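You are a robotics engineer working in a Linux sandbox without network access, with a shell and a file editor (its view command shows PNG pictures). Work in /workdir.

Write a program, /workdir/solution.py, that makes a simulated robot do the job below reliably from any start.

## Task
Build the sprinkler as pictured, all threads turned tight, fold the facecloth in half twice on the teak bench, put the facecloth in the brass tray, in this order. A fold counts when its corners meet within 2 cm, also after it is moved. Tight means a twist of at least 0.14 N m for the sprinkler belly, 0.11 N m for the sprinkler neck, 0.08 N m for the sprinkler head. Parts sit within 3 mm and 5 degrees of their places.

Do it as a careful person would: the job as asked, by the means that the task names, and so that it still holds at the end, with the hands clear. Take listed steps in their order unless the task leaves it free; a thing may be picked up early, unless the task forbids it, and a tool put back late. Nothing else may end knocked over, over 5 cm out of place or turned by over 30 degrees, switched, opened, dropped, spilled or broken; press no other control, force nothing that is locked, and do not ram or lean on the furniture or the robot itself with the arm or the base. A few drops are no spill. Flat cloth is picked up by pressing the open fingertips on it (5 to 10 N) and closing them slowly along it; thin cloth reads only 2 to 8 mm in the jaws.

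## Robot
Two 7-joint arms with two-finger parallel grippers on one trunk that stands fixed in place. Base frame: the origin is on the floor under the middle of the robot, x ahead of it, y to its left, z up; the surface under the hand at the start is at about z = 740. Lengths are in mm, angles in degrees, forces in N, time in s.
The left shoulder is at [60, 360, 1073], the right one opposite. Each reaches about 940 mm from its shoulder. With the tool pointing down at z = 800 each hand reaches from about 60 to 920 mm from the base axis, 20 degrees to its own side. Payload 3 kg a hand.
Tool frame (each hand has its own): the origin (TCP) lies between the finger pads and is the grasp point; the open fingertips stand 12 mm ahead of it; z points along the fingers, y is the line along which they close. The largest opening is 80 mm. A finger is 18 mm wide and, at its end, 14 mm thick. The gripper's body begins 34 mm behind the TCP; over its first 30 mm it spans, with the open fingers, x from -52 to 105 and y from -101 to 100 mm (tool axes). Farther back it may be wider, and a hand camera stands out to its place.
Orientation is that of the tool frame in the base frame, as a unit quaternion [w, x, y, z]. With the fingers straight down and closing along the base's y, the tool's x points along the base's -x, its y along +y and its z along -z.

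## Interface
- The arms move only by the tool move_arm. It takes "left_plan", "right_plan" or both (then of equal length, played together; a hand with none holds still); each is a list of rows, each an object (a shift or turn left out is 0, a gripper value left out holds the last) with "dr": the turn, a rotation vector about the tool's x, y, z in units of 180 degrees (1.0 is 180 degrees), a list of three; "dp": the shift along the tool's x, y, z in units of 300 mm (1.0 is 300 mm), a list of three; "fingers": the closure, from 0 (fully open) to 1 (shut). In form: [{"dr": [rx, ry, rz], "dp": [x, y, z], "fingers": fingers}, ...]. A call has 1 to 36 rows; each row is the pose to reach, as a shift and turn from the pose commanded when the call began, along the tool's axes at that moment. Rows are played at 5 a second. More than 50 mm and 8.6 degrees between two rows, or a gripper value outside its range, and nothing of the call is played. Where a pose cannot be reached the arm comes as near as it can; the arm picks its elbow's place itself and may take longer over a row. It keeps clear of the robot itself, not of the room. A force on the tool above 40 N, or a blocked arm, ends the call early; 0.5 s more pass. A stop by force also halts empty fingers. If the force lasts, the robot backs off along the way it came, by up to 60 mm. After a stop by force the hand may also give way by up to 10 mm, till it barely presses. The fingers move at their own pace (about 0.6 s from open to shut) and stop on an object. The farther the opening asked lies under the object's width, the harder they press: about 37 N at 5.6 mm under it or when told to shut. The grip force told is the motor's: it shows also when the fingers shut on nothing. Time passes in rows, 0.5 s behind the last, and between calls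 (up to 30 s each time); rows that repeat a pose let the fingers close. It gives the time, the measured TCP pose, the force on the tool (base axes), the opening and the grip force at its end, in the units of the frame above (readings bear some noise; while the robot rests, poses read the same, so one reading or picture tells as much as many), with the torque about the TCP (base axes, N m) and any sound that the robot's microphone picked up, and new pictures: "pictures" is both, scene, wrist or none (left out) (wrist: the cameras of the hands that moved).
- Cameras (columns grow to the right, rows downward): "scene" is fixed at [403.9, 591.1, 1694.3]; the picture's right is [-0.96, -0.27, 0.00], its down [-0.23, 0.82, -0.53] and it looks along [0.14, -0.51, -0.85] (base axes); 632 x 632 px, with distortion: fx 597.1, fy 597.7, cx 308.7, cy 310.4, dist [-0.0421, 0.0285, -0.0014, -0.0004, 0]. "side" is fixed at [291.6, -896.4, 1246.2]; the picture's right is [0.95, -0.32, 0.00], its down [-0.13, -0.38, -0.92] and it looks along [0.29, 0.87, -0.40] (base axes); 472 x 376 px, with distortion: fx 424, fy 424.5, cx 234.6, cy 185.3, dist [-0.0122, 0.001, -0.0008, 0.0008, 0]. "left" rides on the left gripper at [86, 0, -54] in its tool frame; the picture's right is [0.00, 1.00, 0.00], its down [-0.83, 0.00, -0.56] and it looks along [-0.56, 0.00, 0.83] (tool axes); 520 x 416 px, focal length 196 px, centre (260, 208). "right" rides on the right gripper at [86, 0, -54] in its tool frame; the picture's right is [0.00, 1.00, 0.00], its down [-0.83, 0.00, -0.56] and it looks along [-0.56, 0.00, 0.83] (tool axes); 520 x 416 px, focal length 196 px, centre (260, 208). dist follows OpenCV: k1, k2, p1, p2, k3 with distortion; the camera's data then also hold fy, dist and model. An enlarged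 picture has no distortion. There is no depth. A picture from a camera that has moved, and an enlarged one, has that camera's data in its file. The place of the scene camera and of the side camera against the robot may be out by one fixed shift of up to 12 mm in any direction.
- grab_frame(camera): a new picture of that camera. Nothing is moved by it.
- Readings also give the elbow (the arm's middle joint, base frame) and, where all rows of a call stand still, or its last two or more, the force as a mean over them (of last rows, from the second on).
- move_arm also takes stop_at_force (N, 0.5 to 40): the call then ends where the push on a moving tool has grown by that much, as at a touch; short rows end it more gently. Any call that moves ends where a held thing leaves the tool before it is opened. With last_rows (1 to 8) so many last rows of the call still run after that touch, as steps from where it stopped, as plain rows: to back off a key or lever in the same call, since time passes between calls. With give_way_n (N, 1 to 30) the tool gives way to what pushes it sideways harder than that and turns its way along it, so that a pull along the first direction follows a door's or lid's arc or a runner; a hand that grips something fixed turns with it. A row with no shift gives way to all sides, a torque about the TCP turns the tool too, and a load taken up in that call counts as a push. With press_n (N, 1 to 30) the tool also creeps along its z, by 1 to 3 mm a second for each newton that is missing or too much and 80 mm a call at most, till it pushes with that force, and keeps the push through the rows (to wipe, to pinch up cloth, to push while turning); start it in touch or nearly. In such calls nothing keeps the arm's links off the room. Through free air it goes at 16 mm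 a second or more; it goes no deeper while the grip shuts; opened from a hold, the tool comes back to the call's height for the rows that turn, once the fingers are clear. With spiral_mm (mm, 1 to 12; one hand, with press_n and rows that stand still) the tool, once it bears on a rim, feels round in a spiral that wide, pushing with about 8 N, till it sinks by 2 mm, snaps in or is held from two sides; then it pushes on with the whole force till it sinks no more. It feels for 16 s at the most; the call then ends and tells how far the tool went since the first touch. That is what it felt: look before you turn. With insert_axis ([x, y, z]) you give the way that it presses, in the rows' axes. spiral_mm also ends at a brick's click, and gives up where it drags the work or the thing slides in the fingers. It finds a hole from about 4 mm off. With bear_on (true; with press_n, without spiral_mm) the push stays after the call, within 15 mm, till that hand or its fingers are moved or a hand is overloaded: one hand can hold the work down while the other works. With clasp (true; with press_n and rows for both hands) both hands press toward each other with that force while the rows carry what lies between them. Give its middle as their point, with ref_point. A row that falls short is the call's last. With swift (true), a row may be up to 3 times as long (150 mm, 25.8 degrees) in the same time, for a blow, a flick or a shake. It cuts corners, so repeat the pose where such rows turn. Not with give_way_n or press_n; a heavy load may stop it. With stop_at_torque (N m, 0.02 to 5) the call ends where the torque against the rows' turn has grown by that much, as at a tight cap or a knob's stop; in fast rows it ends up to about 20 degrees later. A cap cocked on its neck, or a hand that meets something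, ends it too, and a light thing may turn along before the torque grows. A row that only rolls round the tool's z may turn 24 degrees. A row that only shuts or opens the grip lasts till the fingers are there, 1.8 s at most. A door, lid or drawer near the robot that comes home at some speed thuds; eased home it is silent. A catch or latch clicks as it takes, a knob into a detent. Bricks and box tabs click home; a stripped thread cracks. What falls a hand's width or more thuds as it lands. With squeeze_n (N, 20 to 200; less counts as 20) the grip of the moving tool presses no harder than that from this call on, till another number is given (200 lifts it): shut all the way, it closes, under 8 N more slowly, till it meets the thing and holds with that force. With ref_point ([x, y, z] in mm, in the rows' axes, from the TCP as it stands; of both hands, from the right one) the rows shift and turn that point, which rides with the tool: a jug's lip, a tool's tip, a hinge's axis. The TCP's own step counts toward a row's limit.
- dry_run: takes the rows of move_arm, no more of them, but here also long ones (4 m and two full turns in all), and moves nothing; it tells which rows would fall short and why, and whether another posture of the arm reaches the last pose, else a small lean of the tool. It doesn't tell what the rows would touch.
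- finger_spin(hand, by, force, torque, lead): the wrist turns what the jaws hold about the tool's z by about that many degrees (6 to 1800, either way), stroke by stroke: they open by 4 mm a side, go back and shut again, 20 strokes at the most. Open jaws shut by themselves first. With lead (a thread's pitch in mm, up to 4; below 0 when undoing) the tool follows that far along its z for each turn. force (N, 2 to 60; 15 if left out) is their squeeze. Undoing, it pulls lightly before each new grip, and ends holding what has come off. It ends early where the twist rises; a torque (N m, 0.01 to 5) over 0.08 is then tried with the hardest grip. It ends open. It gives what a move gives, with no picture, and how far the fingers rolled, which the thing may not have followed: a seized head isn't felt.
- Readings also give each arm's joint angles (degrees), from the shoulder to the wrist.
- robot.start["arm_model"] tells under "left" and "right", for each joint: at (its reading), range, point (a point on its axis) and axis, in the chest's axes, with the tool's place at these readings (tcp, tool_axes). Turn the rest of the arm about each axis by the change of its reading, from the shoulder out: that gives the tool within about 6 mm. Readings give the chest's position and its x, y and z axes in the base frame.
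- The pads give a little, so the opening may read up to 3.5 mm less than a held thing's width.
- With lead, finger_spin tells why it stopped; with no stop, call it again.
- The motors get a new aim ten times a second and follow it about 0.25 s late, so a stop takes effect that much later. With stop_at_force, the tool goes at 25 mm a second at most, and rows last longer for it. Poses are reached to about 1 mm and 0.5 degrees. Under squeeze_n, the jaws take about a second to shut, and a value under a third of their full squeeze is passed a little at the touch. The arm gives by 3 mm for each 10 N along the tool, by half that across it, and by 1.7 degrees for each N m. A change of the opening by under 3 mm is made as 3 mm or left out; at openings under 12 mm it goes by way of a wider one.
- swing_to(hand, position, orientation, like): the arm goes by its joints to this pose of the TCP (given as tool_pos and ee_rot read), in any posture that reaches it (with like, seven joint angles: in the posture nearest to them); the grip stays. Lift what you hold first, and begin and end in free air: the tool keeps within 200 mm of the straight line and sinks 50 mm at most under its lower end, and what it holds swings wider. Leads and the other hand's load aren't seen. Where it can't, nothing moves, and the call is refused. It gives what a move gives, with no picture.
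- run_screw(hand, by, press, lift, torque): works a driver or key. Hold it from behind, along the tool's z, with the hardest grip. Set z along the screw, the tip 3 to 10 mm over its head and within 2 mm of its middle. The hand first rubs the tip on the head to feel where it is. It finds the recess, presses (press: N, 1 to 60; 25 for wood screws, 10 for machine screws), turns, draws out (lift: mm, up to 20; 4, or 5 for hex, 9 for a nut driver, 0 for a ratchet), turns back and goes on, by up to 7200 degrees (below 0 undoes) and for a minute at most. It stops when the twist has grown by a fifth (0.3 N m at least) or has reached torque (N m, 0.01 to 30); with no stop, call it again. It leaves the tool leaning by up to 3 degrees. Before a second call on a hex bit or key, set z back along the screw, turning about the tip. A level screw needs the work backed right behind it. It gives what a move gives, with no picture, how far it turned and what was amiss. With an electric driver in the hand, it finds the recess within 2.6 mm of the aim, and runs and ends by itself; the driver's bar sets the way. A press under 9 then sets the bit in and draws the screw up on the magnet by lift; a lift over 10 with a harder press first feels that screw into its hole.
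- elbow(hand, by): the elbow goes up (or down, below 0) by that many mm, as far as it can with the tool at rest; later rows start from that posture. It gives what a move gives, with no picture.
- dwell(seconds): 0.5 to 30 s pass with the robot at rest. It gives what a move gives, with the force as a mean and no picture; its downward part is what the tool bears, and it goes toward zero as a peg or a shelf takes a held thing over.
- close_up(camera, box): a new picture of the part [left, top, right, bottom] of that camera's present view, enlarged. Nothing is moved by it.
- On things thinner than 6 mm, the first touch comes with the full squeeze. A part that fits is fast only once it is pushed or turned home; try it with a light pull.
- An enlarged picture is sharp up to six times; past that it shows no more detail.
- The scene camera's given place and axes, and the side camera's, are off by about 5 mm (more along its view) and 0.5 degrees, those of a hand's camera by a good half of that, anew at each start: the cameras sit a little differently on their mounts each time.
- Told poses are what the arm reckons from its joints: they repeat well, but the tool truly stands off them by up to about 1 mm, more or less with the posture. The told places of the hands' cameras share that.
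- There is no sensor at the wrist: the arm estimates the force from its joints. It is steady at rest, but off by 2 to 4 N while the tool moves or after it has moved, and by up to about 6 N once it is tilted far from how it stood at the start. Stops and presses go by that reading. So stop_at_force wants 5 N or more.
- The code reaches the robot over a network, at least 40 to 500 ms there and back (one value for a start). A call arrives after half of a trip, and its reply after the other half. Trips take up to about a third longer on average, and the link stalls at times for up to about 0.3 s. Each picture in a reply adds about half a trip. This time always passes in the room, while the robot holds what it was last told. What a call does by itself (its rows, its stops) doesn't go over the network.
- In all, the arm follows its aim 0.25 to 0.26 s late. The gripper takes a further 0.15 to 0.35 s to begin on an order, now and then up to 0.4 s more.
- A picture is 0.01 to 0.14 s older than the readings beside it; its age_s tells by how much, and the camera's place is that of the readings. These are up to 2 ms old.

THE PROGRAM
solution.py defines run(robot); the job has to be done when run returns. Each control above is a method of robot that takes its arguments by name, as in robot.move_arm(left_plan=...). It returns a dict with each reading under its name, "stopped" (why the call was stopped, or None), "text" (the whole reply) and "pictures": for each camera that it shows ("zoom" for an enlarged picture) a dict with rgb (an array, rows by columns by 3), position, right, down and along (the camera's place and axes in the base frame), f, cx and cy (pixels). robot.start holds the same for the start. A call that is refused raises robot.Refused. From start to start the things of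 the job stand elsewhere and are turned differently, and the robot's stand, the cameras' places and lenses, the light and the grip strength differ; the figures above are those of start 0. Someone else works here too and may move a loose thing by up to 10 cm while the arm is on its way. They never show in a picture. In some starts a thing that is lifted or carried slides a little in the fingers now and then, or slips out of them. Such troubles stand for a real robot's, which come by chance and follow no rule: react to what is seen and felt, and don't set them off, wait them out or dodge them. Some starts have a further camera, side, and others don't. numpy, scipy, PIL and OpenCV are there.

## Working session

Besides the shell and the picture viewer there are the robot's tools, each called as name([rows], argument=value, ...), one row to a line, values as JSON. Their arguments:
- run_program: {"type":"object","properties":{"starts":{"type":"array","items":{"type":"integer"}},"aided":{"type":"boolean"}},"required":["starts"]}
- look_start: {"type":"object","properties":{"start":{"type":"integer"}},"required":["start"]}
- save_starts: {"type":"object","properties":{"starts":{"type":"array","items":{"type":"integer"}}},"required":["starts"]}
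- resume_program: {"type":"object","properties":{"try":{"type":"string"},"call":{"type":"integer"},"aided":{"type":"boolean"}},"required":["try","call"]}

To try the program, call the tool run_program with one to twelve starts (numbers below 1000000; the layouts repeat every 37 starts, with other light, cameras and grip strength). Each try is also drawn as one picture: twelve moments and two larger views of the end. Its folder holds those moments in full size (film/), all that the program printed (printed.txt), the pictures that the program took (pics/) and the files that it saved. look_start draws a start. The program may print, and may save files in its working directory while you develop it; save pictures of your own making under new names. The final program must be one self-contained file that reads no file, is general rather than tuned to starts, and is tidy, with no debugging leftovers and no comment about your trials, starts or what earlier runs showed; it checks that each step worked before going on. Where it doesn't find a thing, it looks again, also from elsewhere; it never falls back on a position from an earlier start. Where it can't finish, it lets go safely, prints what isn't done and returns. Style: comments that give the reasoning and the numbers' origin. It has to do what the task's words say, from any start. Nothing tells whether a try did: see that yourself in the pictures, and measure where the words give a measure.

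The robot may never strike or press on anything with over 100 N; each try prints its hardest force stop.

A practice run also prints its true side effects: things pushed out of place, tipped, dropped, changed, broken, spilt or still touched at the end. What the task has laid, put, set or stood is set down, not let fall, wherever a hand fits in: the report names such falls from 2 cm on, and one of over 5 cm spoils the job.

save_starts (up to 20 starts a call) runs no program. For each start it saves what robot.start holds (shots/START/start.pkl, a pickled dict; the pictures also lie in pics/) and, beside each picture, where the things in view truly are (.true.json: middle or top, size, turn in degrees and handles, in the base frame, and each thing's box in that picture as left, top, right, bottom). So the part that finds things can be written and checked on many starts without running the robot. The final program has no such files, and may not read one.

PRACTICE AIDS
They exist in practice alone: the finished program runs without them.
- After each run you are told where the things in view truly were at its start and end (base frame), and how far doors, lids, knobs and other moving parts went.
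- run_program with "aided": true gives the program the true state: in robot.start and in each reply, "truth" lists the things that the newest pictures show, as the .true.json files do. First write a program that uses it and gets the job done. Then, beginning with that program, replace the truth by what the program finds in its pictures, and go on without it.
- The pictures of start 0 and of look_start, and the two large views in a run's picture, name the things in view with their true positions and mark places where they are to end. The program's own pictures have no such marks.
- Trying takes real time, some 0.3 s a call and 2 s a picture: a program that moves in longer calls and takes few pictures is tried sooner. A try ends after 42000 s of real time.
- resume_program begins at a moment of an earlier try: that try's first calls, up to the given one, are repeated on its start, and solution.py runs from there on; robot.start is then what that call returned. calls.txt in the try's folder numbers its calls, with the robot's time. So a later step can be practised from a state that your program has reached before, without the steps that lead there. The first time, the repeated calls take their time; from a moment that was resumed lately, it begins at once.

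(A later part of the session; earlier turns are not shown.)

```bash
cd /workdir && cat src/30_shapes.py src/35_fit.py
```

```text
# ---------------------------------------------------------------- the sprinkler's parts
class Shape:
    """A turned part, by its half section: (height, radius) from the bottom round to the top."""

    def __init__(self, name, section, rests):
        self.name, self.rests = name, rests
        self.section = np.array(section, float)
        self.height, self.radius = self.section.max(0)
        self.section[:, 0] -= self.height / 2
        self.reach = norm(self.section).max()
        self.solid = np.zeros((int(self.radius * 4) + 3, int(self.height * 4) + 5), np.uint8)
        cv2.fillPoly(self.solid, [self.cells(self.section).round().astype(np.int32)], 1)
        self.solid = cv2.erode(self.solid, np.ones((3, 3), np.uint8))
        self.prepare_edges(spacing=self.reach / 20)
        levels = np.linspace(1.5, self.height - 1.5, int(self.height / self.reach * 4) + 1)
        widths = [np.flatnonzero(self.solid[:, int(4 * z + 2)]).max() / 4 for z in levels]
        self.lining = np.c_[levels - self.height / 2, np.array(widths) - 1]

    def cells(self, section):
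        return (section + [self.height / 2 + 0.5, 0]) * 4

    def prepare_edges(self, spacing):
        """Points on the flanks, which show as the outline, and on the rims between them."""
        sides = np.diff(self.section, axis=0)
        normals = unit(sides[:, ::-1] * [-1, 1])
        flanks, rims = [], []
        for start, side, normal in zip(self.section, sides, normals):
            if normal[1] > 0.1:
                count = int(norm(side) / spacing) + 1
                flanks += [[*(start + side * (k + 0.5) / count), *normal] for k in range(count)]
        for corner, before, after in zip(self.section[1:], normals, normals[1:]):
            if before[0] * after[1] < before[1] * after[0]:  # an outer corner
                angles = np.linspace(0, 2 * np.pi, int(2 * np.pi * corner[1] / spacing), False)
                rims += [[*corner, angle, *before, *after] for angle in angles]
        self.flanks, self.rims = np.array(flanks), np.array(rims)

    def edges(self, across, up):
        """Points and directions of the edges that an eye at (across, 0, up) of the part sees."""
        z, r, normal_z, normal_r = self.flanks.T
        cosine = (r - normal_z * (up - z) / normal_r) / max(across, 1e-6)
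        z, r, normal_z, normal_r = np.tile(self.flanks[np.abs(cosine) < 1], (2, 1)).T
        angle = np.outer([-1, 1], np.arccos(cosine[np.abs(cosine) < 1])).ravel()
        points = [np.c_[r * np.cos(angle), r * np.sin(angle), z]]
        ways = [np.c_[-normal_z * np.cos(angle), -normal_z * np.sin(angle), normal_r]]

        z, r, angle = self.rims[:, :3].T
        sight = np.c_[up - z, across * np.cos(angle) - r]
        before, after = self.rims[:, 3:5], self.rims[:, 5:]
        seen = ((sight * before).sum(1) > 0).astype(int) + ((sight * after).sum(1) > 0)
        # Between two faces in view, only a corner sharper than 45 degrees shows as an edge.
        edge = (seen == 1) | ((seen == 2) & ((before * after).sum(1) < 0.7))
        points.append(np.c_[r * np.cos(angle), r * np.sin(angle), z][edge])
        ways.append(np.c_[-np.sin(angle), np.cos(angle), 0 * z][edge])

        points, ways = np.vstack(points), np.vstack(ways)
        toward = unit([across, 0, up] - points)[:, None]
        probes = points[:, None] + toward * np.geomspace(0.8, 2 * self.reach, 24)[:, None]
        section = np.stack([probes[..., 2], np.hypot(probes[..., 0], probes[..., 1])], -1)
        clear = ~sample(self.solid, self.cells(section)).any(1)
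        return points[clear], ways[clear]

    def centre_height(self, axis):
        """How far the middle is above a level surface that the part rests on."""
        return (self.section @ [-axis[2], np.hypot(axis[0], axis[1])]).max()


class Part:
    """A shape at its middle, with the unit vector from its bottom to its top."""

    def __init__(self, shape, centre, axis=UP):
        self.shape, self.centre, self.axis = shape, np.array(centre, float), unit(np.array(axis))

    @property
    def tilt(self):
        return np.degrees(np.arccos(np.clip(self.axis[2], -1, 1)))

    def at(self, height):
        """The point on the axis at this height over the part's own bottom."""
        return self.centre + self.axis * (height - self.shape.height / 2)

    def frame(self, toward):
        across = unit(np.cross(self.axis, toward + [1e-4, 2e-4, 3e-4]))
        return np.array([np.cross(across, self.axis), across, self.axis])

    def rings(self, section=None, count=24):
        z, r = (self.shape.section if section is None else section).T[..., None]
        angle = np.linspace(0, 2 * np.pi, count, False)
        local = np.stack(np.broadcast_arrays(r * np.cos(angle), r * np.sin(angle), z), -1)
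        return self.centre + local @ self.frame(UP)

    def surface(self):
        section = self.shape.section
        return self.rings(np.vstack([np.linspace(a, b, int(norm(b - a) / 5) + 1, False)
                                     for a, b in zip(section, section[1:])])).reshape(-1, 3)

    def envelope(self, margin):
        """Points all round the part, a margin away from it."""
        rings = self.rings(count=8).reshape(-1, 1, 3)
        return (rings + margin * np.vstack([np.eye(3), -np.eye(3)])).reshape(-1, 3)

    def carried(self, start, end):
        """The part after the hand that holds it has gone from one pose to another."""
        turn = axes_of(end) @ axes_of(start).T
        return Part(self.shape, end[:3] + turn @ (self.centre - start[:3]), turn @ self.axis)

    def skin(self):
        """Points spread just under the outer surface."""
        return self.rings(self.shape.lining, 8).reshape(-1, 3)

    def edges(self, eye):
        frame = self.frame(eye - self.centre)
        across, _, up = frame @ (eye - self.centre)
        points, ways = self.shape.edges(across, up)
        return self.centre + points @ frame, ways @ frame

    def paint(self, canvas, project):
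        rings = project(self.rings())
        for pair in zip(rings, rings[1:]):
            hull = cv2.convexHull((np.vstack(pair) * 16).astype(np.int32))
            cv2.fillConvexPoly(canvas, hull, 1, shift=4)
        return canvas


# Sections measured from pictures. "rests" are the tilts at which a part can come to lie,
# on the flat or against the board's edge.
FOOT = Shape('foot', [
    (0, 0), (0, 35), (3.8, 35.7), (9.2, 22.1), (16.8, 10.8), (22.1, 10.4), (27.5, 14.2), (30.2, 15),
    (30.2, 3.9), (37, 3.9), (38, 2.9), (38, 0)], rests=[0])
BELLY = Shape('belly', [
    (9, 0), (9, 4.3), (0, 5.4), (0, 17), (3.7, 16.5), (14.5, 25.2), (23.5, 29), (37.3, 28.3),
    (47.6, 22), (56.3, 10.5), (62, 10), (72, 9.5), (72, 7.2), (55, 7.2), (55, 0)],
    rests=[0, 70, 99, 125])
THIMBLE = Shape('thimble', [
    (0, 0), (0, 5.4), (0.8, 6.5), (14, 6.5), (14, 9.9), (16, 9.9), (16, 7), (24, 6.6), (24, 0)],
    rests=[0, 76, 110, 180])
NECK = Shape('neck', [
    (22, 0), (22, 10.3), (0, 11.5), (0, 15.8), (12, 15.7), (22.2, 11.4), (58.1, 5.8), (60.4, 10.3),
    (63, 10.3), (63, 6), (100, 6), (100, 4.2), (108, 4.1), (108, 0)], rests=[0, 94])
COLLAR = Shape('collar', [
    (3, 7), (0, 7), (0, 14.6), (10, 14.3), (10, 12.5), (3, 11), (3, 7)],
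    rests=[0, 33, 90, 147, 180])
HEAD = Shape('head', [
    (9, 0), (9, 4.3), (0, 4.7), (0, 9.5), (6.9, 9.3), (13, 13.3), (21.3, 12.4), (26, 8), (26, 0)],
    rests=[0, 75, 94, 134, 180])

# The leaflet's steps. A seat is the height of the part's bottom over the foot's. A grip is a
# height over the part's bottom with the width there: from the top it is the TCP's height, with
# the part upright in the pads' grooves; from the side it is where the pads touch.
Thread = namedtuple('Thread', 'pitch turns twist')
Step = namedtuple('Step', 'shape seat top_grip side_grips thread')
STEPS = [
    Step(BELLY, 30, (70, 19), [(31, 57)], Thread(1.5, 2.8, 0.14)),
    Step(THIMBLE, 88, (29, 13), [(15, 19)], None),
    Step(NECK, 92, (78, 12), [(80, 12), (36, 18)], Thread(2.0, 3.0, 0.11)),
    Step(COLLAR, 155, (14, 29), [(5, 29), (7.5, 29)], None),
    # The head's own 0.08 N m is raised to the belly's, since this twist passes through all threads.
    Step(HEAD, 192, (16, 26), [(13, 26), (18, 26)], Thread(1.0, 2.4, 0.14)),
]


def stacked(steps):
    """The shape of the foot with these steps built on it."""
    canvas = np.zeros((400, 2300), np.uint8)  # ten cells to the mm
    for shape, seat in [(FOOT, 0)] + [(step.shape, step.seat) for step in steps]:
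        cells = (shape.section + [seat + shape.height / 2, 0]) * 10
        cv2.fillPoly(canvas, [cells.round().astype(np.int32)], 1)
    canvas = ndimage.binary_closing(np.pad(canvas, 20), iterations=12)[20:, 20:]  # the threads' play
    contours, _ = cv2.findContours(np.uint8(canvas), cv2.RETR_EXTERNAL, cv2.CHAIN_APPROX_NONE)
    outline = max(contours, key=len)[:, 0]  # from the corner at (0, 0), outward first
    top = np.flatnonzero(outline[:, 1] == 0)[1]
    return Shape('foot', cv2.approxPolyDP(outline[:top + 1], 2, False)[:, 0] / 10, rests=[0])


STACKS = [stacked(STEPS[:count]) for count in range(len(STEPS) + 1)]


def match_edges(view, part, window):
    """Looks for the picture's edge up to `window` mm either side of each edge of the part.

    Returns the model's points, their normals in the picture, the pixels where the edges were
    found, and how clear each was, from 0 to 1.
    """
    points, ways = part.edges(view.place)
    pixels = view.project(points)
    along = unit(view.project(points + 0.1 * ways) - pixels)
    normals = along[:, ::-1] * [1, -1]
    span = max(window * view.scale(part.centre), 1.5)
    offsets = np.linspace(-span, span, 13)
    spots = pixels[:, None] + offsets[:, None] * normals[:, None]
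    pitch = max(span / 6, 1.0)

    def change(way):
        step = pitch * way[:, None]
        return norm(sample(view.lab, spots + step) - sample(view.lab, spots - step))

    # An edge that runs the wrong way is another thing's edge.
    strength = np.maximum(change(normals) - change(along), 0)
    strength = strength / (strength + 5) * view.shows(spots)
    best = (strength * np.exp(-0.5 * (offsets / span) ** 2))[:, 1:-1].argmax(1) + 1
    before, peak, after = np.take_along_axis(strength, best[:, None] + [-1, 0, 1], 1).T
    nudge = np.clip(0.5 * (after - before) / np.maximum(2 * peak - before - after, 1e-3), -0.5, 0.5)
    found = pixels + (offsets[best] + nudge * span / 6)[:, None] * normals
    shown = view.shows(pixels)
    return points[shown], normals[shown], found[shown], peak[shown]


def edge_support(views, part):
    """How well the pictures show the part's edges just where they should be, from 0 to 1."""
    peaks = np.concatenate([match_edges(view, part, 0.4)[3] for view in views])
    return peaks.sum() / (len(peaks) + 20)


def align(views, part, free, windows=(4, 3, 2, 1.5, 1, 0.7), mount=None):
    """Moves a part till its edges lie on those in the pictures, by Gauss-Newton steps.

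    `free` says how far x, y, z (mm) and the axis (degrees) may be out. With `mount`, the
    camera's mount is corrected too, in place.
    """
    start = part
    # The task puts the hand cameras' errors at about 3 mm and 0.3 degrees.
    spread = np.r_[free[:3], np.radians([free[3]] * 2), [3, 3, 4, 0.005, 0.005, 0.005]] + 1e-6
    count = 5 if mount is None else 11
    for window in windows:
        sideways = part.frame(UP)[:2]
        strayed = np.r_[part.centre - start.centre, sideways @ np.cross(start.axis, part.axis),
                        np.zeros(6) if mount is None else mount]
        # A fit is trusted to about the window's width, since errors along an edge go together.
        matrix = np.diag(window ** 2 / spread ** 2)
        vector = -matrix @ strayed
        for view in views:
            points, normals, found, clear = match_edges(view, part, window)
            if len(points) < 10:
                continue
            scale = view.scale(part.centre)
            miss = ((found - view.project(points)) * normals).sum(1) / scale
            # The plane through the eye and an edge: moving a point across it moves the edge.
            across = np.c_[normals, -((found - view.centre) * normals).sum(1) / view.f]
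            local = (points - view.place) @ view.axes
            across *= (view.f / scale / local[:, 2])[:, None]
            pull = across @ view.axes.T
            slopes = np.c_[pull, np.cross(points - part.centre, pull) @ sideways.T,
                           -across, -np.cross(local, across)]
            weight = clear ** 2 / (1 + (miss / (0.5 * window)) ** 2)
            matrix += slopes.T @ (slopes * weight[:, None])
            vector += slopes.T @ (miss * weight)
        step = np.linalg.solve(matrix[:count, :count], vector[:count])
        turn = Rotation.from_rotvec(step[3:5] @ sideways)
        part = Part(part.shape, part.centre + step[:3], turn.apply(part.axis))
        if mount is not None:
            mount += step[5:]
            for view in views:
                view.remount(mount)
    return part
```

```bash
cd /workdir && cat src/40_bench.py src/45_search.py src/50_room.py
```

```text
# ---------------------------------------------------------------- the bench and what stands on it
# Hues as log(red / green) and log(blue / green). The teak's own is measured in each picture,
# and the others count from it, which takes out the colour of the light.
TEAK_HUE = np.array([0.29, -0.44])
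BOARD_HUE = np.array([-0.40, 0.45])
PAPER_HUE = np.array([-0.26, 0.35])
BOARD_TOP, TRAY_FLOOR, TRAY_RIM = BENCH + 10, BENCH + 4, BENCH + 18
BOARD_SIZE, TRAY_SIZE = (300, 220), (280, 210)
BENCH_LENGTH = 1295.0
LEAFLET_WIDTH = 420.0
LEAFLET_SECTION = np.array([(0, 0), (134, 265), (193, 0)], float)  # depth and height of the easel


def likeness(hue, wanted, spread=0.11):
    return np.exp(-0.5 * (norm(hue - wanted) / spread) ** 2)


def commonest(hues, guess):
    """The peak of these hues that lies nearest to a guess."""
    for reach in (0.2, 0.12, 0.08):
        near = hues[norm(hues - guess) < reach]
        guess = np.median(near, axis=0) if len(near) > 50 else guess
    return guess


def tint(view):
    """The picture's hues, counted from the teak's."""
    return view.hue - commonest(view.hue[::4, ::4].reshape(-1, 2), TEAK_HUE)


class Oblong:
    """A level rectangle."""

    def __init__(self, centre, yaw, size):
        self.centre, self.yaw, self.half = np.array(centre, float), yaw, np.array(size) / 2
        self.axes = np.array([heading(yaw), heading(yaw + 90)])

    def local(self, points):
        return (points - self.centre) @ self.axes.T

    def outside(self, points):
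        """How far points lie outside, seen from above; below 0 they are inside."""
        return (np.abs(self.local(points)) - self.half).max(-1)

    def corners(self, margin=0.0):
        signs = np.array([(-1, -1), (1, -1), (1, 1), (-1, 1)])
        return self.centre + signs * (self.half + margin) @ self.axes

    def rim(self, z):
        corners = self.corners()
        points = np.linspace(corners, np.roll(corners, 1, axis=0), 50).reshape(-1, 3)
        return points * [1, 1, 0] + z * UP


class Chart:
    """A level grid; rows run along x and columns along y."""

    def __init__(self, low, high, step):
        self.step = step
        self.x, self.y = (np.arange(low[k], high[k], step) for k in (0, 1))

    def points(self, z):
        return np.stack(np.broadcast_arrays(self.x[:, None], self.y, z), -1)

    def draw(self, views, measure, z):
        """A measure of the pictures, as the mean over those that show each cell; else 0."""
        total, count = 0.0, 0.0
        for view in views:
            pixels = view.project(self.points(z))
            shown = view.shows(pixels)
            total = total + shown * sample(np.float32(measure(view)), pixels)
            count = count + shown
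        return np.float32(total / np.maximum(count, 1))

    def find_oblong(self, views, measure, size, z, yaws):
        """Where the measure is high inside such a rectangle and low round it; and how clearly."""
        drawn = self.draw(views, measure, z)
        reach = self.step * int(np.hypot(*size) / 2 / self.step + 8)
        around = Chart([-reach] * 2, [reach + 1] * 2, self.step).points(0.0)
        best = (None, -1.0)
        for yaw in yaws:
            outside = Oblong((0, 0, 0), yaw, size).outside(around)
            kernel = np.float32(-outside * np.exp(-0.5 * (outside / 6) ** 2))
            score = cv2.filter2D(drawn, -1, kernel / np.abs(kernel).sum(),
                                 borderType=cv2.BORDER_CONSTANT)
            i, j = np.unravel_index(score.argmax(), score.shape)
            if score[i, j] > best[1]:
                best = (Oblong((self.x[i], self.y[j], z), yaw, size), score[i, j])
        return best


def find_outline(name, views, measure, size, z, beyond=150.0, least=0.3):
    """Finds a rectangular thing anywhere before the robot: first roughly, then to 1.5 mm."""
    rough, _ = Chart((beyond, -500), (1000, 700), 5.0).find_oblong(
        views, measure, size, z, np.arange(-36, 37, 3))
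    reach = max(size) / 2 + 70
    fine, clear = Chart(rough.centre - reach, rough.centre + reach, 1.5).find_oblong(
        views, measure, size, z, rough.yaw + np.arange(-3, 3.1, 0.75))
    if clear < least:
        raise Mishap(f'the {name} was not seen')
    return fine


def teak_measure(view):
    return likeness(tint(view), 0)


def find_tray(views):
    def measure(view):
        # The brass shows yellow or, where it mirrors a lamp, white; but never bluish and dim.
        hue = tint(view)
        return 1 - 2 * np.maximum(likeness(hue, 0), likeness(hue, BOARD_HUE))
    return find_outline('tray', views, measure, TRAY_SIZE, TRAY_RIM - 4)


class Layout:
    """Where the bench ends, and where the board, the tray and the leaflet are."""

    def __init__(self, views):
        def showing(hue):
            return lambda view: likeness(tint(view), hue) - teak_measure(view)

        self.board = find_outline('board', views, showing(BOARD_HUE),
                                  np.array(BOARD_SIZE) - 6, BOARD_TOP)  # less its bare edge
        self.board.half += 3
        self.tray = find_tray(views)
        # The leaflet leans back, so only the strip along its foot lies where the chart puts it.
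        self.leaflet = find_outline('leaflet', views, showing(PAPER_HUE), (30, LEAFLET_WIDTH),
                                    BENCH + 5, beyond=self.board.centre[0] + 160, least=0.15)
        # The bench stands square to the robot, with a wall at its left end.
        chart = Chart((150, self.board.centre[1] - 400), (800, self.board.centre[1] + 700), 2.0)
        teak = chart.draw(views, lambda view: 2 * teak_measure(view) - 1, BENCH)
        rise = ndimage.gaussian_filter1d(teak.mean(1), 2, order=1)
        self.front = chart.x[(rise * (chart.x < self.board.centre[0] - 120)).argmax()]
        fall = ndimage.gaussian_filter1d(teak[chart.x > self.front].mean(0), 3, order=1)
        self.wall = chart.y[(fall * (chart.y > self.board.centre[1] + 200)).argmin()]

    def floor(self, points):
        """The height of the surface under these points."""
        return np.select([self.tray.outside(points) < 0, self.board.outside(points) < 0],
                         [TRAY_RIM, BOARD_TOP], BENCH)

    def solids(self):
        """Points along the edges of the board and the tray, and all over the leaflet."""
        depth, height = np.vstack([np.linspace(a, b, 16) for a, b in
                                   zip(LEAFLET_SECTION, LEAFLET_SECTION[1:])]).T[..., None]
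        front = at_height(self.leaflet.centre, BENCH) - self.leaflet.half[0] * self.leaflet.axes[0]
        section = front + depth * self.leaflet.axes[0] + height * UP
        along = np.linspace(-1, 1, 24)[:, None, None] * (LEAFLET_WIDTH / 2 + 8) * self.leaflet.axes[1]
        return np.vstack([self.board.rim(BOARD_TOP), self.tray.rim(TRAY_RIM),
                          (section + along).reshape(-1, 3)])


# ---------------------------------------------------------------- finding the parts
def oddness(view, layout):
    """1 where a pixel is unlike the board or bench behind it, -1 where like it, 0 where unsure."""
    pixels = np.dstack(np.meshgrid(*(np.arange(n, dtype=np.float32) for n in view.free.shape[::-1])))
    ground = view.on_level(pixels, BENCH)
    off_board = layout.board.outside(view.on_level(pixels, BOARD_TOP))
    known = ((view.free > 0) & (ground[..., 0] > layout.front + 3) & (ground[..., 1] < layout.wall - 5)
             & (layout.tray.outside(view.on_level(pixels, TRAY_RIM - 8)) > 8)
             & (layout.leaflet.local(ground)[..., 0] < -layout.leaflet.half[0] - 3))
    teak = commonest(view.hue[known & (off_board > 8)][::7], TEAK_HUE)
    board = commonest(view.hue[known & (off_board < -8)][::7], teak + BOARD_HUE)
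    # Along the board's edge the ground may be any blend of the two.
    blend = np.clip((view.hue - teak) @ (board - teak) / norm(board - teak) ** 2, 0, 1)
    blend = np.where(np.abs(off_board + 2) < 7, blend, off_board < 0)
    unlike = norm(view.hue - teak - blend[..., None] * (board - teak)) / 0.1
    # Steel mirrors the ground's hue, but it glints, and the ground is smooth.
    scale = view.scale(view.on_level(np.array(view.free.shape[::-1]) / 2, BENCH))
    fine = np.abs(view.light - cv2.GaussianBlur(view.light, (0, 0), 3 * scale))
    coarse = cv2.resize(view.light, None, fx=0.25 / scale, fy=0.25 / scale, interpolation=cv2.INTER_AREA)
    glint = view.light - cv2.resize(ndimage.median_filter(coarse, 13), view.light.shape[::-1])
    unlike = np.hypot(unlike, np.maximum(fine / 0.12 * (np.abs(off_board + 2) > 7), glint / 0.35))
    return np.float32(known * np.tanh(unlike ** 2 - 1))


class Search:
    """Looks for the parts in a set of pictures taken from different sides."""

    def __init__(self, views, layout):
        self.views, self.layout = [copy.copy(view) for view in views], layout
        self.odd = [oddness(view, layout) for view in views]

    def explain(self, part):
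        """What a part that was found covers is no sign of another."""
        for view, odd in zip(self.views, self.odd):
            cover = part.paint(np.zeros(odd.shape, np.uint8), view.project)
            rim = int(np.clip(2 * view.scale(part.centre), 1, 20))
            cover = cv2.dilate(cover, np.ones((3, 3), np.uint8), iterations=rim) > 0
            odd[cover], view.free = 0, np.uint8(view.free * ~cover)

    def score(self, points):
        """The mean oddness where the pictures show these clouds of points."""
        return np.mean([sample(odd, view.project(points)).mean(-1)
                        for view, odd in zip(self.views, self.odd)], axis=0)

    def guesses(self, shape, centre, reach, count):
        """For the likeliest places, the likeliest headings at each tilt that the shape rests at."""
        chart = Chart(centre - reach, centre + reach, np.clip(shape.reach / 8, 2.5, 4.5))
        spots = np.vstack([chart.points(z).reshape(-1, 3) for z in (BENCH, BOARD_TOP)])
        off_board = self.layout.board.outside(spots)
        spots = spots[np.where(spots[:, 2] == BENCH, off_board > -8, off_board < 8)]
        # Only places whose middle could be inside the part are worth the full trial.
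        waist = np.array([[0, 0.7 * shape.lining[:, 1].min()]])
        core = np.maximum(*(self.score(spots[:, None] + Part(shape, UP * z).rings(waist, 8)[0])
                            for z in (shape.height / 2, shape.radius)))
        spots = spots[core >= min(core.max() - 0.2, max(core.max() - 0.7, 0.1))]
        poses = [[Part(shape, UP * shape.centre_height(axis), axis) for axis in
                  unit(np.sin(tilt) * np.array([heading(a) for a in range(0, 360, 18)])
                       + np.cos(tilt) * UP)[:20 if np.sin(tilt) > 0.01 else 1]]
                 for tilt in np.radians(shape.rests)]
        scores = [np.array([self.score(spots[:, None] + pose.skin()) for pose in tilted])
                  for tilted in poses]
        best = np.vstack(scores).max(0)
        for _ in range(count):
            place = spots[best.argmax()]
            near = norm((spots - place)[:, :2]) < max(shape.reach / 3, 8)
            for tilted, table in zip(poses, scores):
                table = np.where(near, table, -1)
                for k in np.argsort(-table.max(1))[:3]:
                    if table[k].max() > best.max() - 0.3:
                        yield Part(shape, spots[table[k].argmax()] + tilted[k].centre, tilted[k].axis)
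            best[norm((spots - place)[:, :2]) < shape.reach * 1.3] = -1
            if best.max() < 0.1:
                return

    def refine(self, guess):
        """The part fitted from a guess, and how sure the fit is, from 0 to 1."""
        standing = guess.tilt in (0, 180)
        windows = (7, 5, 4, 3, 2, 1.5, 1, 0.7)[0 if guess.shape.reach > 30 else 2:]
        part = align(self.views, guess, (4, 4, 3, 0.5 if standing else 10), windows)
        filled = max(self.score(part.skin()), 0.05)
        return part, edge_support(self.views, part) * filled ** 0.25

    def find(self, shapes, centre, reach, count=1, known=()):
        """Fits these shapes to different things, the surest first. Yields each with its sureness."""
        fits = [self.refine(guess) for shape in shapes
                for guess in self.guesses(shape, centre, reach, count)]
        fits += [self.refine(part) for part in known]
        while fits:
            part, sure = max(fits, key=lambda fit: fit[1])
            self.fits = fits
            yield part, sure
            fits = [fit for fit in fits if fit[0].shape is not part.shape
                    and norm(fit[0].centre - part.centre) > 20]


# ---------------------------------------------------------------- keeping clear
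SHOULDER = {'left': np.array([60.0, 360.0, 1073.0]), 'right': np.array([60.0, -360.0, 1073.0])}
WRIST_BACK, WRIST_ASIDE = 207.0, 88.0  # from the TCP to the wrist's joint, by the arm's model
WOUND_UP, UNWOUND = 95.0, -150.0  # yaws, counted from the arm's heading, short of joint 7's ends


def arm_heading(hand, point):
    return bearing(point[:3] - SHOULDER[hand])


def in_reach(hand, pose):
    """A quick rule, drawn from dry runs, for the poses that an arm takes without changing posture."""
    wrist = backed(pose, WRIST_BACK)[:3]
    return (295 < norm(wrist - SHOULDER[hand]) < 725
            and UNWOUND - 8 < pose[3] - arm_heading(hand, wrist) < WOUND_UP + 8)


def block_gap(pose, opening, points):
    """The least distance from the hand to these points."""
    blocks = hand_blocks(opening)
    local = ((points - pose[:3]) @ axes_of(pose))[:, None]
    local = local[norm(local[:, 0] - [0, 0, -50]) < 165]
    return norm(np.maximum(np.maximum(blocks[:, 0] - local, local - blocks[:, 1]), 0)).min(initial=40)


def block_corners(pose, opening):
    blocks = hand_blocks(opening)
    corners = blocks[:, list(itertools.product((0, 1), repeat=3)), [0, 1, 2]].reshape(-1, 3)
    return pose[:3] + corners @ axes_of(pose).T


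def wrist_balls(hand, pose):
    """The wrist as balls, each a centre and a radius."""
    fingers = axes_of(pose)[:, 2]
    inward = (SHOULDER[hand] - pose[:3]) * [1, 1, 0]
    joint = backed(pose, WRIST_BACK)[:3] + WRIST_ASIDE * unit(inward - fingers * (inward @ fingers))
    return [(backed(pose, back)[:3], 55) for back in (130, 175, 220)] + [(joint, 70)]


class Room:
    """The things on the bench, for a hand to keep clear of."""

    def __init__(self, layout):
        self.layout = layout
        self.solids = layout.solids()
        self.parts = {}  # by name; the foot stands for all that is built on it

    def others(self, name):
        return [part for key, part in self.parts.items() if key != name]

    def obstacles(self, but=None):
        return np.vstack([self.solids] + [part.surface() for part in self.others(but)])

    def gap(self, hand, pose, opening, points, load=None):
        """The hand's least distance to the points and the wall; below 0 if it is too low."""
        corners = block_corners(pose, opening)
        if (corners[:, 2] < self.layout.floor(corners) + 1).any():
            return -1.0
        gaps = [block_gap(pose, opening, points), self.layout.wall - 10 - corners[:, 1].max()]
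        for centre, radius in wrist_balls(hand, pose) + ([(load.centre, load.shape.reach)] if load else []):
            gaps.append(min(norm(points - centre).min(), self.layout.wall - 10 - centre[1],
                            centre[2] - self.layout.floor(centre)) - radius)
        return min(gaps)

    def lets_in(self, hand, pose, opening, points, margin):
        """Whether the hand can come to this pose both from above and along its fingers."""
        way = [pose, *(backed(pose, d) for d in (20, 45, 70)),
               *(shifted(start, UP * d) for start in (pose, backed(pose, 60)) for d in (30, 70, 120))]
        return all(in_reach(hand, stage) for stage in way[:4]) and all(
            self.gap(hand, stage, opening, points) >= margin for stage in way)

    def crossing_height(self, hand, start, goal, opening, load=None):
        """The lowest height at which the hand, with its load, gets from one pose to another."""
        points = self.obstacles(load and load.shape.name)
        clear = []
        for z in max(start[2], goal[2]) + np.arange(0, 330, 25):
            way = steps_through([at_height(start, z), at_height(goal, z)], stride=25, turn=12)
            if all(self.gap(hand, pose, opening, points, load and load.carried(start, pose)) > 18
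                   for pose in way):
                if all(in_reach(hand, pose) for pose in way):
                    return z
                clear.append(z)
        if not clear:
            raise Mishap('there was no clear way')
        return clear[0]


LOOSE_TOP = BOARD_TOP + NECK.height + 30  # under this the TCP may meet a thing that was moved


def travel(arms, room, hand, goal, opening=None, load=None):
    """Takes the hand up, across and down to a pose."""
    start = arms.pose(hand)
    z = room.crossing_height(hand, start, goal, max(arms.width(hand), opening or 0), load)
    arms.move(hand, at_height(start, z))
    arms.move(hand, at_height(goal, z), at_height(goal, min(z, max(goal[2], LOOSE_TOP))), opening=opening)
    if arms.pose(hand)[2] > goal[2] + 2 and arms.feel(hand, goal):
        raise Mishap('something was in the way')
```

```bash
cd /workdir && cat src/55_scout.py src/60_plan.py
```

```text
# ---------------------------------------------------------------- looking at the sprinkler
OVERVIEW = pose_at((430, 280, 1090), pitch=15)  # shows the bench from the tray to the wall
# From the board's middle: x, y and the pitch at which the fingers hide none of the parts.
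SURVEY = ((-15, -140, 15), (-100, 0, 5), (-15, 140, 15))
# Yaw from the arm's heading, pitch and distance. Seen from opposite sides, a camera's errors
# cancel; to measure those errors takes two distances as well.
STUDY = ((85, -10, 130), (-30, -10, 130), (-145, -10, 130))
CALIBRATION = ((90, 0, 120), (10, 0, 220), (-70, 0, 120), (-145, 0, 190))
SURE = 0.4  # fitted parts score about 0.6, and fits to the wrong thing under 0.35


class Scout:
    """Finds the sprinkler's parts with the left hand's camera and keeps the room up to date."""

    def __init__(self, arms, eyes):
        self.arms, self.eyes = arms, eyes
        self.room = None
        self.calibrated = False

    def survey(self, built, attempt):
        """Looks the bench over for the foot, with so many steps built on it, and the other parts."""
        aside = heading(137 * attempt) * min(25 * attempt, 50)  # each time from other places
        overview = shifted(OVERVIEW, aside)
        now = self.arms.pose('left')
        self.arms.move('left', at_height(now, max(now[2], 1060)))
        self.arms.move('left', overview, opening=WIDE_OPEN)
        whole = self.eyes.whole('left')
        board = Layout([whole]).board
        area = Oblong(board.centre - [20, 0, 0], 0, (420, 420 + 100 * min(attempt, 3)))
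        views = []
        for x, y, pitch in SURVEY:
            spot = np.maximum(board.centre + [x, y, 0] + aside, [350, 0, 1040])
            self.arms.move('left', pose_at(spot, pitch=pitch))
            views.append(self.eyes.closer('left', area.corners(), tiles=2))
        if not self.calibrated:
            self.find_parts([whole, *views], area, [[FOOT]])
            self.calibrate()
            for view in (whole, *views):
                view.remount(self.eyes.mount['left'])
        loose = [step.shape for step in STEPS[built:]]
        # A small shape fits inside a large thing, so the large ones are found first.
        self.find_parts([whole, *views], area, [[STACKS[built]]] + [
            [shape] for shape in loose if shape.reach > 30] + [[s for s in loose if s.reach <= 30]])

    def find_parts(self, views, area, groups):
        self.room = Room(Layout(views))
        search = Search(views[1:], self.room.layout)
        for shapes in groups:
            for part, sure in search.find(shapes, area.centre, np.r_[area.half + 30, 0], count=3):
                log('  found', part, sure)
                if sure > 0.25:
                    self.room.parts[part.shape.name] = part
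                    search.explain(part)
        if 'foot' not in self.room.parts:
            raise Mishap('the foot was not seen')

    def viewpoint(self, part, points, yaw, pitch, distance):
        """The pose nearest to the one asked for that is free and points the fingers at the part."""
        choices = itertools.product(range(-60, 61, 20), (0, 15, 30, 45), (0, 40, 80, 130, 190))
        for turn, lean, more in sorted(choices, key=lambda c: abs(c[0]) + c[1] + c[2] / 3):
            pose = pose_at(part.centre, arm_heading('left', part.centre) + yaw + turn, pitch + lean)
            pose = backed(pose, distance + more)
            if in_reach('left', pose) and self.room.gap('left', pose, WIDE_OPEN, points) > 25:
                return pose
        raise Mishap(f'there was no place to see the {part.shape.name} from')

    def look_round(self, part, looks):
        """Enlarged pictures of a part from several sides."""
        points = self.room.obstacles()
        poses = [self.viewpoint(part, points, *look) for look in looks]
        yaw = self.arms.pose('left')[3]
        views = []
        for pose in poses[::1 if abs(poses[0][3] - yaw) < abs(poses[-1][3] - yaw) else -1]:
            travel(self.arms, self.room, 'left', pose, WIDE_OPEN)
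            views.append(self.eyes.closer('left', part.envelope(18)))
        return views

    def calibrate(self):
        """Measures how the camera sits on the hand, with the foot on the board as the mark."""
        foot = self.room.parts['foot']
        # The other parts are not known yet, so the hand keeps over the tallest.
        views = self.look_round(foot, CALIBRATION)
        mount = np.zeros(6)
        foot = Part(FOOT, at_height(foot.centre, BOARD_TOP + FOOT.height / 2))
        foot = align(views, foot, (6, 6, 0, 0), (12, 8, 6, 4, 3, 2, 1.5, 1, 0.7, 0.7), mount)
        log('  mount', mount[:3], np.degrees(mount[3:]), foot, edge_support(views, foot))
        if min(edge_support([view], foot) for view in views) < 0.45:
            raise Mishap('the foot did not stay put while it was looked at')
        self.eyes.mount['left'], self.calibrated = mount, True

    def study(self, name):
        """Looks closely at a loose part and returns it as it now lies."""
        if name not in self.room.parts:
            raise Mishap(f'the {name} was not seen')
        part = self.room.parts[name]
        search = Search(self.look_round(part, STUDY), self.room.layout)
        for other in self.room.others(name):
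            search.explain(other)
        part, sure = next(search.find([part.shape], part.centre, np.array([18, 18, 0]), known=[part]))
        log('  study', part, sure, 'turned', max([f[1] for f in search.fits if f[0].axis @ part.axis < 0.9] + [0]))
        if sure < SURE:
            raise Mishap(f'the {name} was not where it had been')
        self.room.parts[name] = part
        return part

    def locate_stack(self, views):
        """The foot with all on it, as these pictures show it."""
        before = self.room.parts['foot']
        stack = align(views, Part(before.shape, at_height(before.centre, BOARD_TOP + before.shape.height / 2)),
                      (3, 3, 0.5, 0), windows=(6, 4, 3, 2, 1.5, 1, 0.7))
        log('  stack', stack, stack.centre - before.centre, [edge_support([v], stack) for v in views])
        if min(edge_support([view], stack) for view in views) < 0.3:
            raise Mishap('the foot was not where it had been')
        return stack

    def inspect(self, built):
        """Looks at the next step's seat. Returns its part, if that is there, and its rise over it."""
        step = STEPS[built]
        seated = seated_part(self.room.parts['foot'], step)
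        search = Search(self.look_round(seated, STUDY), self.room.layout)
        fits = [align(search.views, Part(step.shape, seated.centre + UP * rise), (2, 2, 2, 3))
                for rise in (0, 4, 8)]
        part = max(fits, key=lambda fit: edge_support(search.views, fit))
        sure = edge_support(search.views, part)
        log('  inspect', part, sure, part.centre - seated.centre)
        return (part if sure > 0.3 else None), part.centre[2] - seated.centre[2]


def seated_part(stack, step):
    """The step's part as it should sit on the stack."""
    return Part(step.shape, stack.at(step.seat + step.shape.height / 2))


# ---------------------------------------------------------------- planning grips
JAW_PLAY = 14.0  # how much wider than a part the jaws come down round it
MARGINS = (12.0, 5.0, 1.5)  # gaps to other things, from the wished for to the least


def plan_top_grip(arms, room, part, step):
    """The pose that takes an upright part from straight above, or None."""
    height, width = step.top_grip
    points = room.obstacles(part.shape.name)
    yaws = arm_heading('left', part.centre) + np.arange(UNWOUND, WOUND_UP, 7)
    for margin in MARGINS:
        for yaw in sorted(yaws, key=lambda yaw: abs(yaw - arms.pose('left')[3])):
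            pose = pose_at(part.at(height), yaw)
            if room.lets_in('left', pose, width + JAW_PLAY, points, margin) and follows(arms, pose):
                return pose
    return None


def follows(arms, *poses):
    """Whether the left arm gets to each of these poses in turn, coming from above."""
    ways = [way for pose in poses for way in (shifted(pose, UP * 120), pose, shifted(pose, UP * 120))]
    return arms.reaches('left', *ways)


Turn = namedtuple('Turn', 'pick width pitch')


def turns(part, step):
    """Ways to take a part from the side and tip it by the hand's pitch, the most useful first.

    The hand's body allows some 95 degrees of pitch just over the bench. A part let go within
    15 degrees of upright rocks onto its bottom; one that is tipped further than that is laid on
    its side first, and one that is hemmed in is just carried into the open.
    """
    surface = part.surface()
    low = surface[:, 2].min()
    level = min(part.tilt, 180 - part.tilt) < 8
    yaws = np.arange(-180, 120, 25) if level else bearing(part.axis) + np.arange(-360, 361, 180)
    goals = [(0, 0), (min(part.tilt, 8), 4), (min(part.tilt, 15), 10), (part.tilt, 60)]
    goals += [(85, 30), (92, 34), (100, 40)] * int(part.tilt > 105)
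    found = []
    for yaw in yaws:
        side = np.sign(part.axis @ heading(yaw))
        for (height, width), pitch, aside, ahead in itertools.product(
                step.side_grips, range(-44, 66, 4), (-6, 0, 6), (0, 4, 7, 9)):
            pick = pose_at(part.at(height), yaw, pitch)
            pick[:3] -= axes_of(pick) @ [aside, 0, ahead]
            opening = min(width + JAW_PLAY, WIDE_OPEN)
            corners = block_corners(pick, opening)
            before = corners[:, 2].min() - low
            if before < 1 or not in_reach('left', pick) or block_gap(pick, opening, surface) < 1.5:
                continue
            for goal, cost in goals:
                then = pitch + side * (goal - part.tilt)
                tipped = np.r_[pick[:4], then, 0]
                carried = part.carried(pick, tipped)
                after = (block_corners(tipped, opening)[:, 2].min() - carried.centre[2]
                         + part.shape.centre_height(carried.axis))
                if after > 1.5 and -60 <= then <= 70:
                    cost += (0.3 * abs(aside) + 0.06 * ahead ** 2 + 0.05 * max(abs(pitch), abs(then))
                             - min(before, 5) - min(after, 5))
                    found.append((cost, Turn(pick, width, then)))
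    return [turn for _, turn in sorted(found, key=lambda entry: entry[0])]


def open_spots(room, part):
    """Level places to set a part down at, the most open first."""
    layout = room.layout
    spots = Chart((layout.front + 90, layout.board.centre[1] - 100),
                  (layout.board.centre[0] + 160, layout.wall - 170), 35).points(BENCH).reshape(-1, 3)
    spots = spots[(np.abs(layout.board.outside(spots)) > part.shape.reach + 10)
                  & (layout.tray.outside(spots) > 60)]
    spots[:, 2] = layout.floor(spots)
    taken = np.array([other.centre for other in room.others(part.shape.name)])
    free = norm((spots[:, None] - taken)[..., :2]).min(1)
    stretch = np.abs(norm(spots - SHOULDER['left']) - 560)  # at 560 mm the wrist is freest
    merit = np.minimum(free, 190) - 0.3 * stretch + 0.3 * np.minimum(spots[:, 0] - layout.front, 200)
    return spots[np.argsort(-merit)[:np.count_nonzero(free > 100)]]


def set_downs(room, part, holding, width, pitch):
    """Poses at this pitch that set the part, held from the pose `holding`, down in the open."""
    points = room.obstacles(part.shape.name)
    opening = min(width + JAW_PLAY, WIDE_OPEN)
    for spot in open_spots(room, part)[:12]:
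        for turn in (-90, 90, -120, 60, -60, 0, -30, 30, -150):
            pose = pose_at(spot, arm_heading('left', spot) + turn, pitch)
            carried = part.carried(holding, pose)
            pose[:3] += spot + UP * part.shape.centre_height(carried.axis) - carried.centre
            if room.lets_in('left', pose, opening, points, MARGINS[0]):
                yield pose


def plan_turn(arms, room, part, step):
    """A side grip with the pose to set the part down from."""
    points = room.obstacles(part.shape.name)
    tries = 0
    for turn in turns(part, step):
        opening = min(turn.width + JAW_PLAY, WIDE_OPEN)
        if not room.lets_in('left', turn.pick, opening, points, MARGINS[-1]):
            continue
        for place in itertools.islice(set_downs(room, part, turn.pick, turn.width, turn.pitch), 3):
            if follows(arms, turn.pick, place):
                return turn, place
        tries += 1
        if tries > 25:
            break
    raise Mishap(f'there was no way to take the {part.shape.name}')
```

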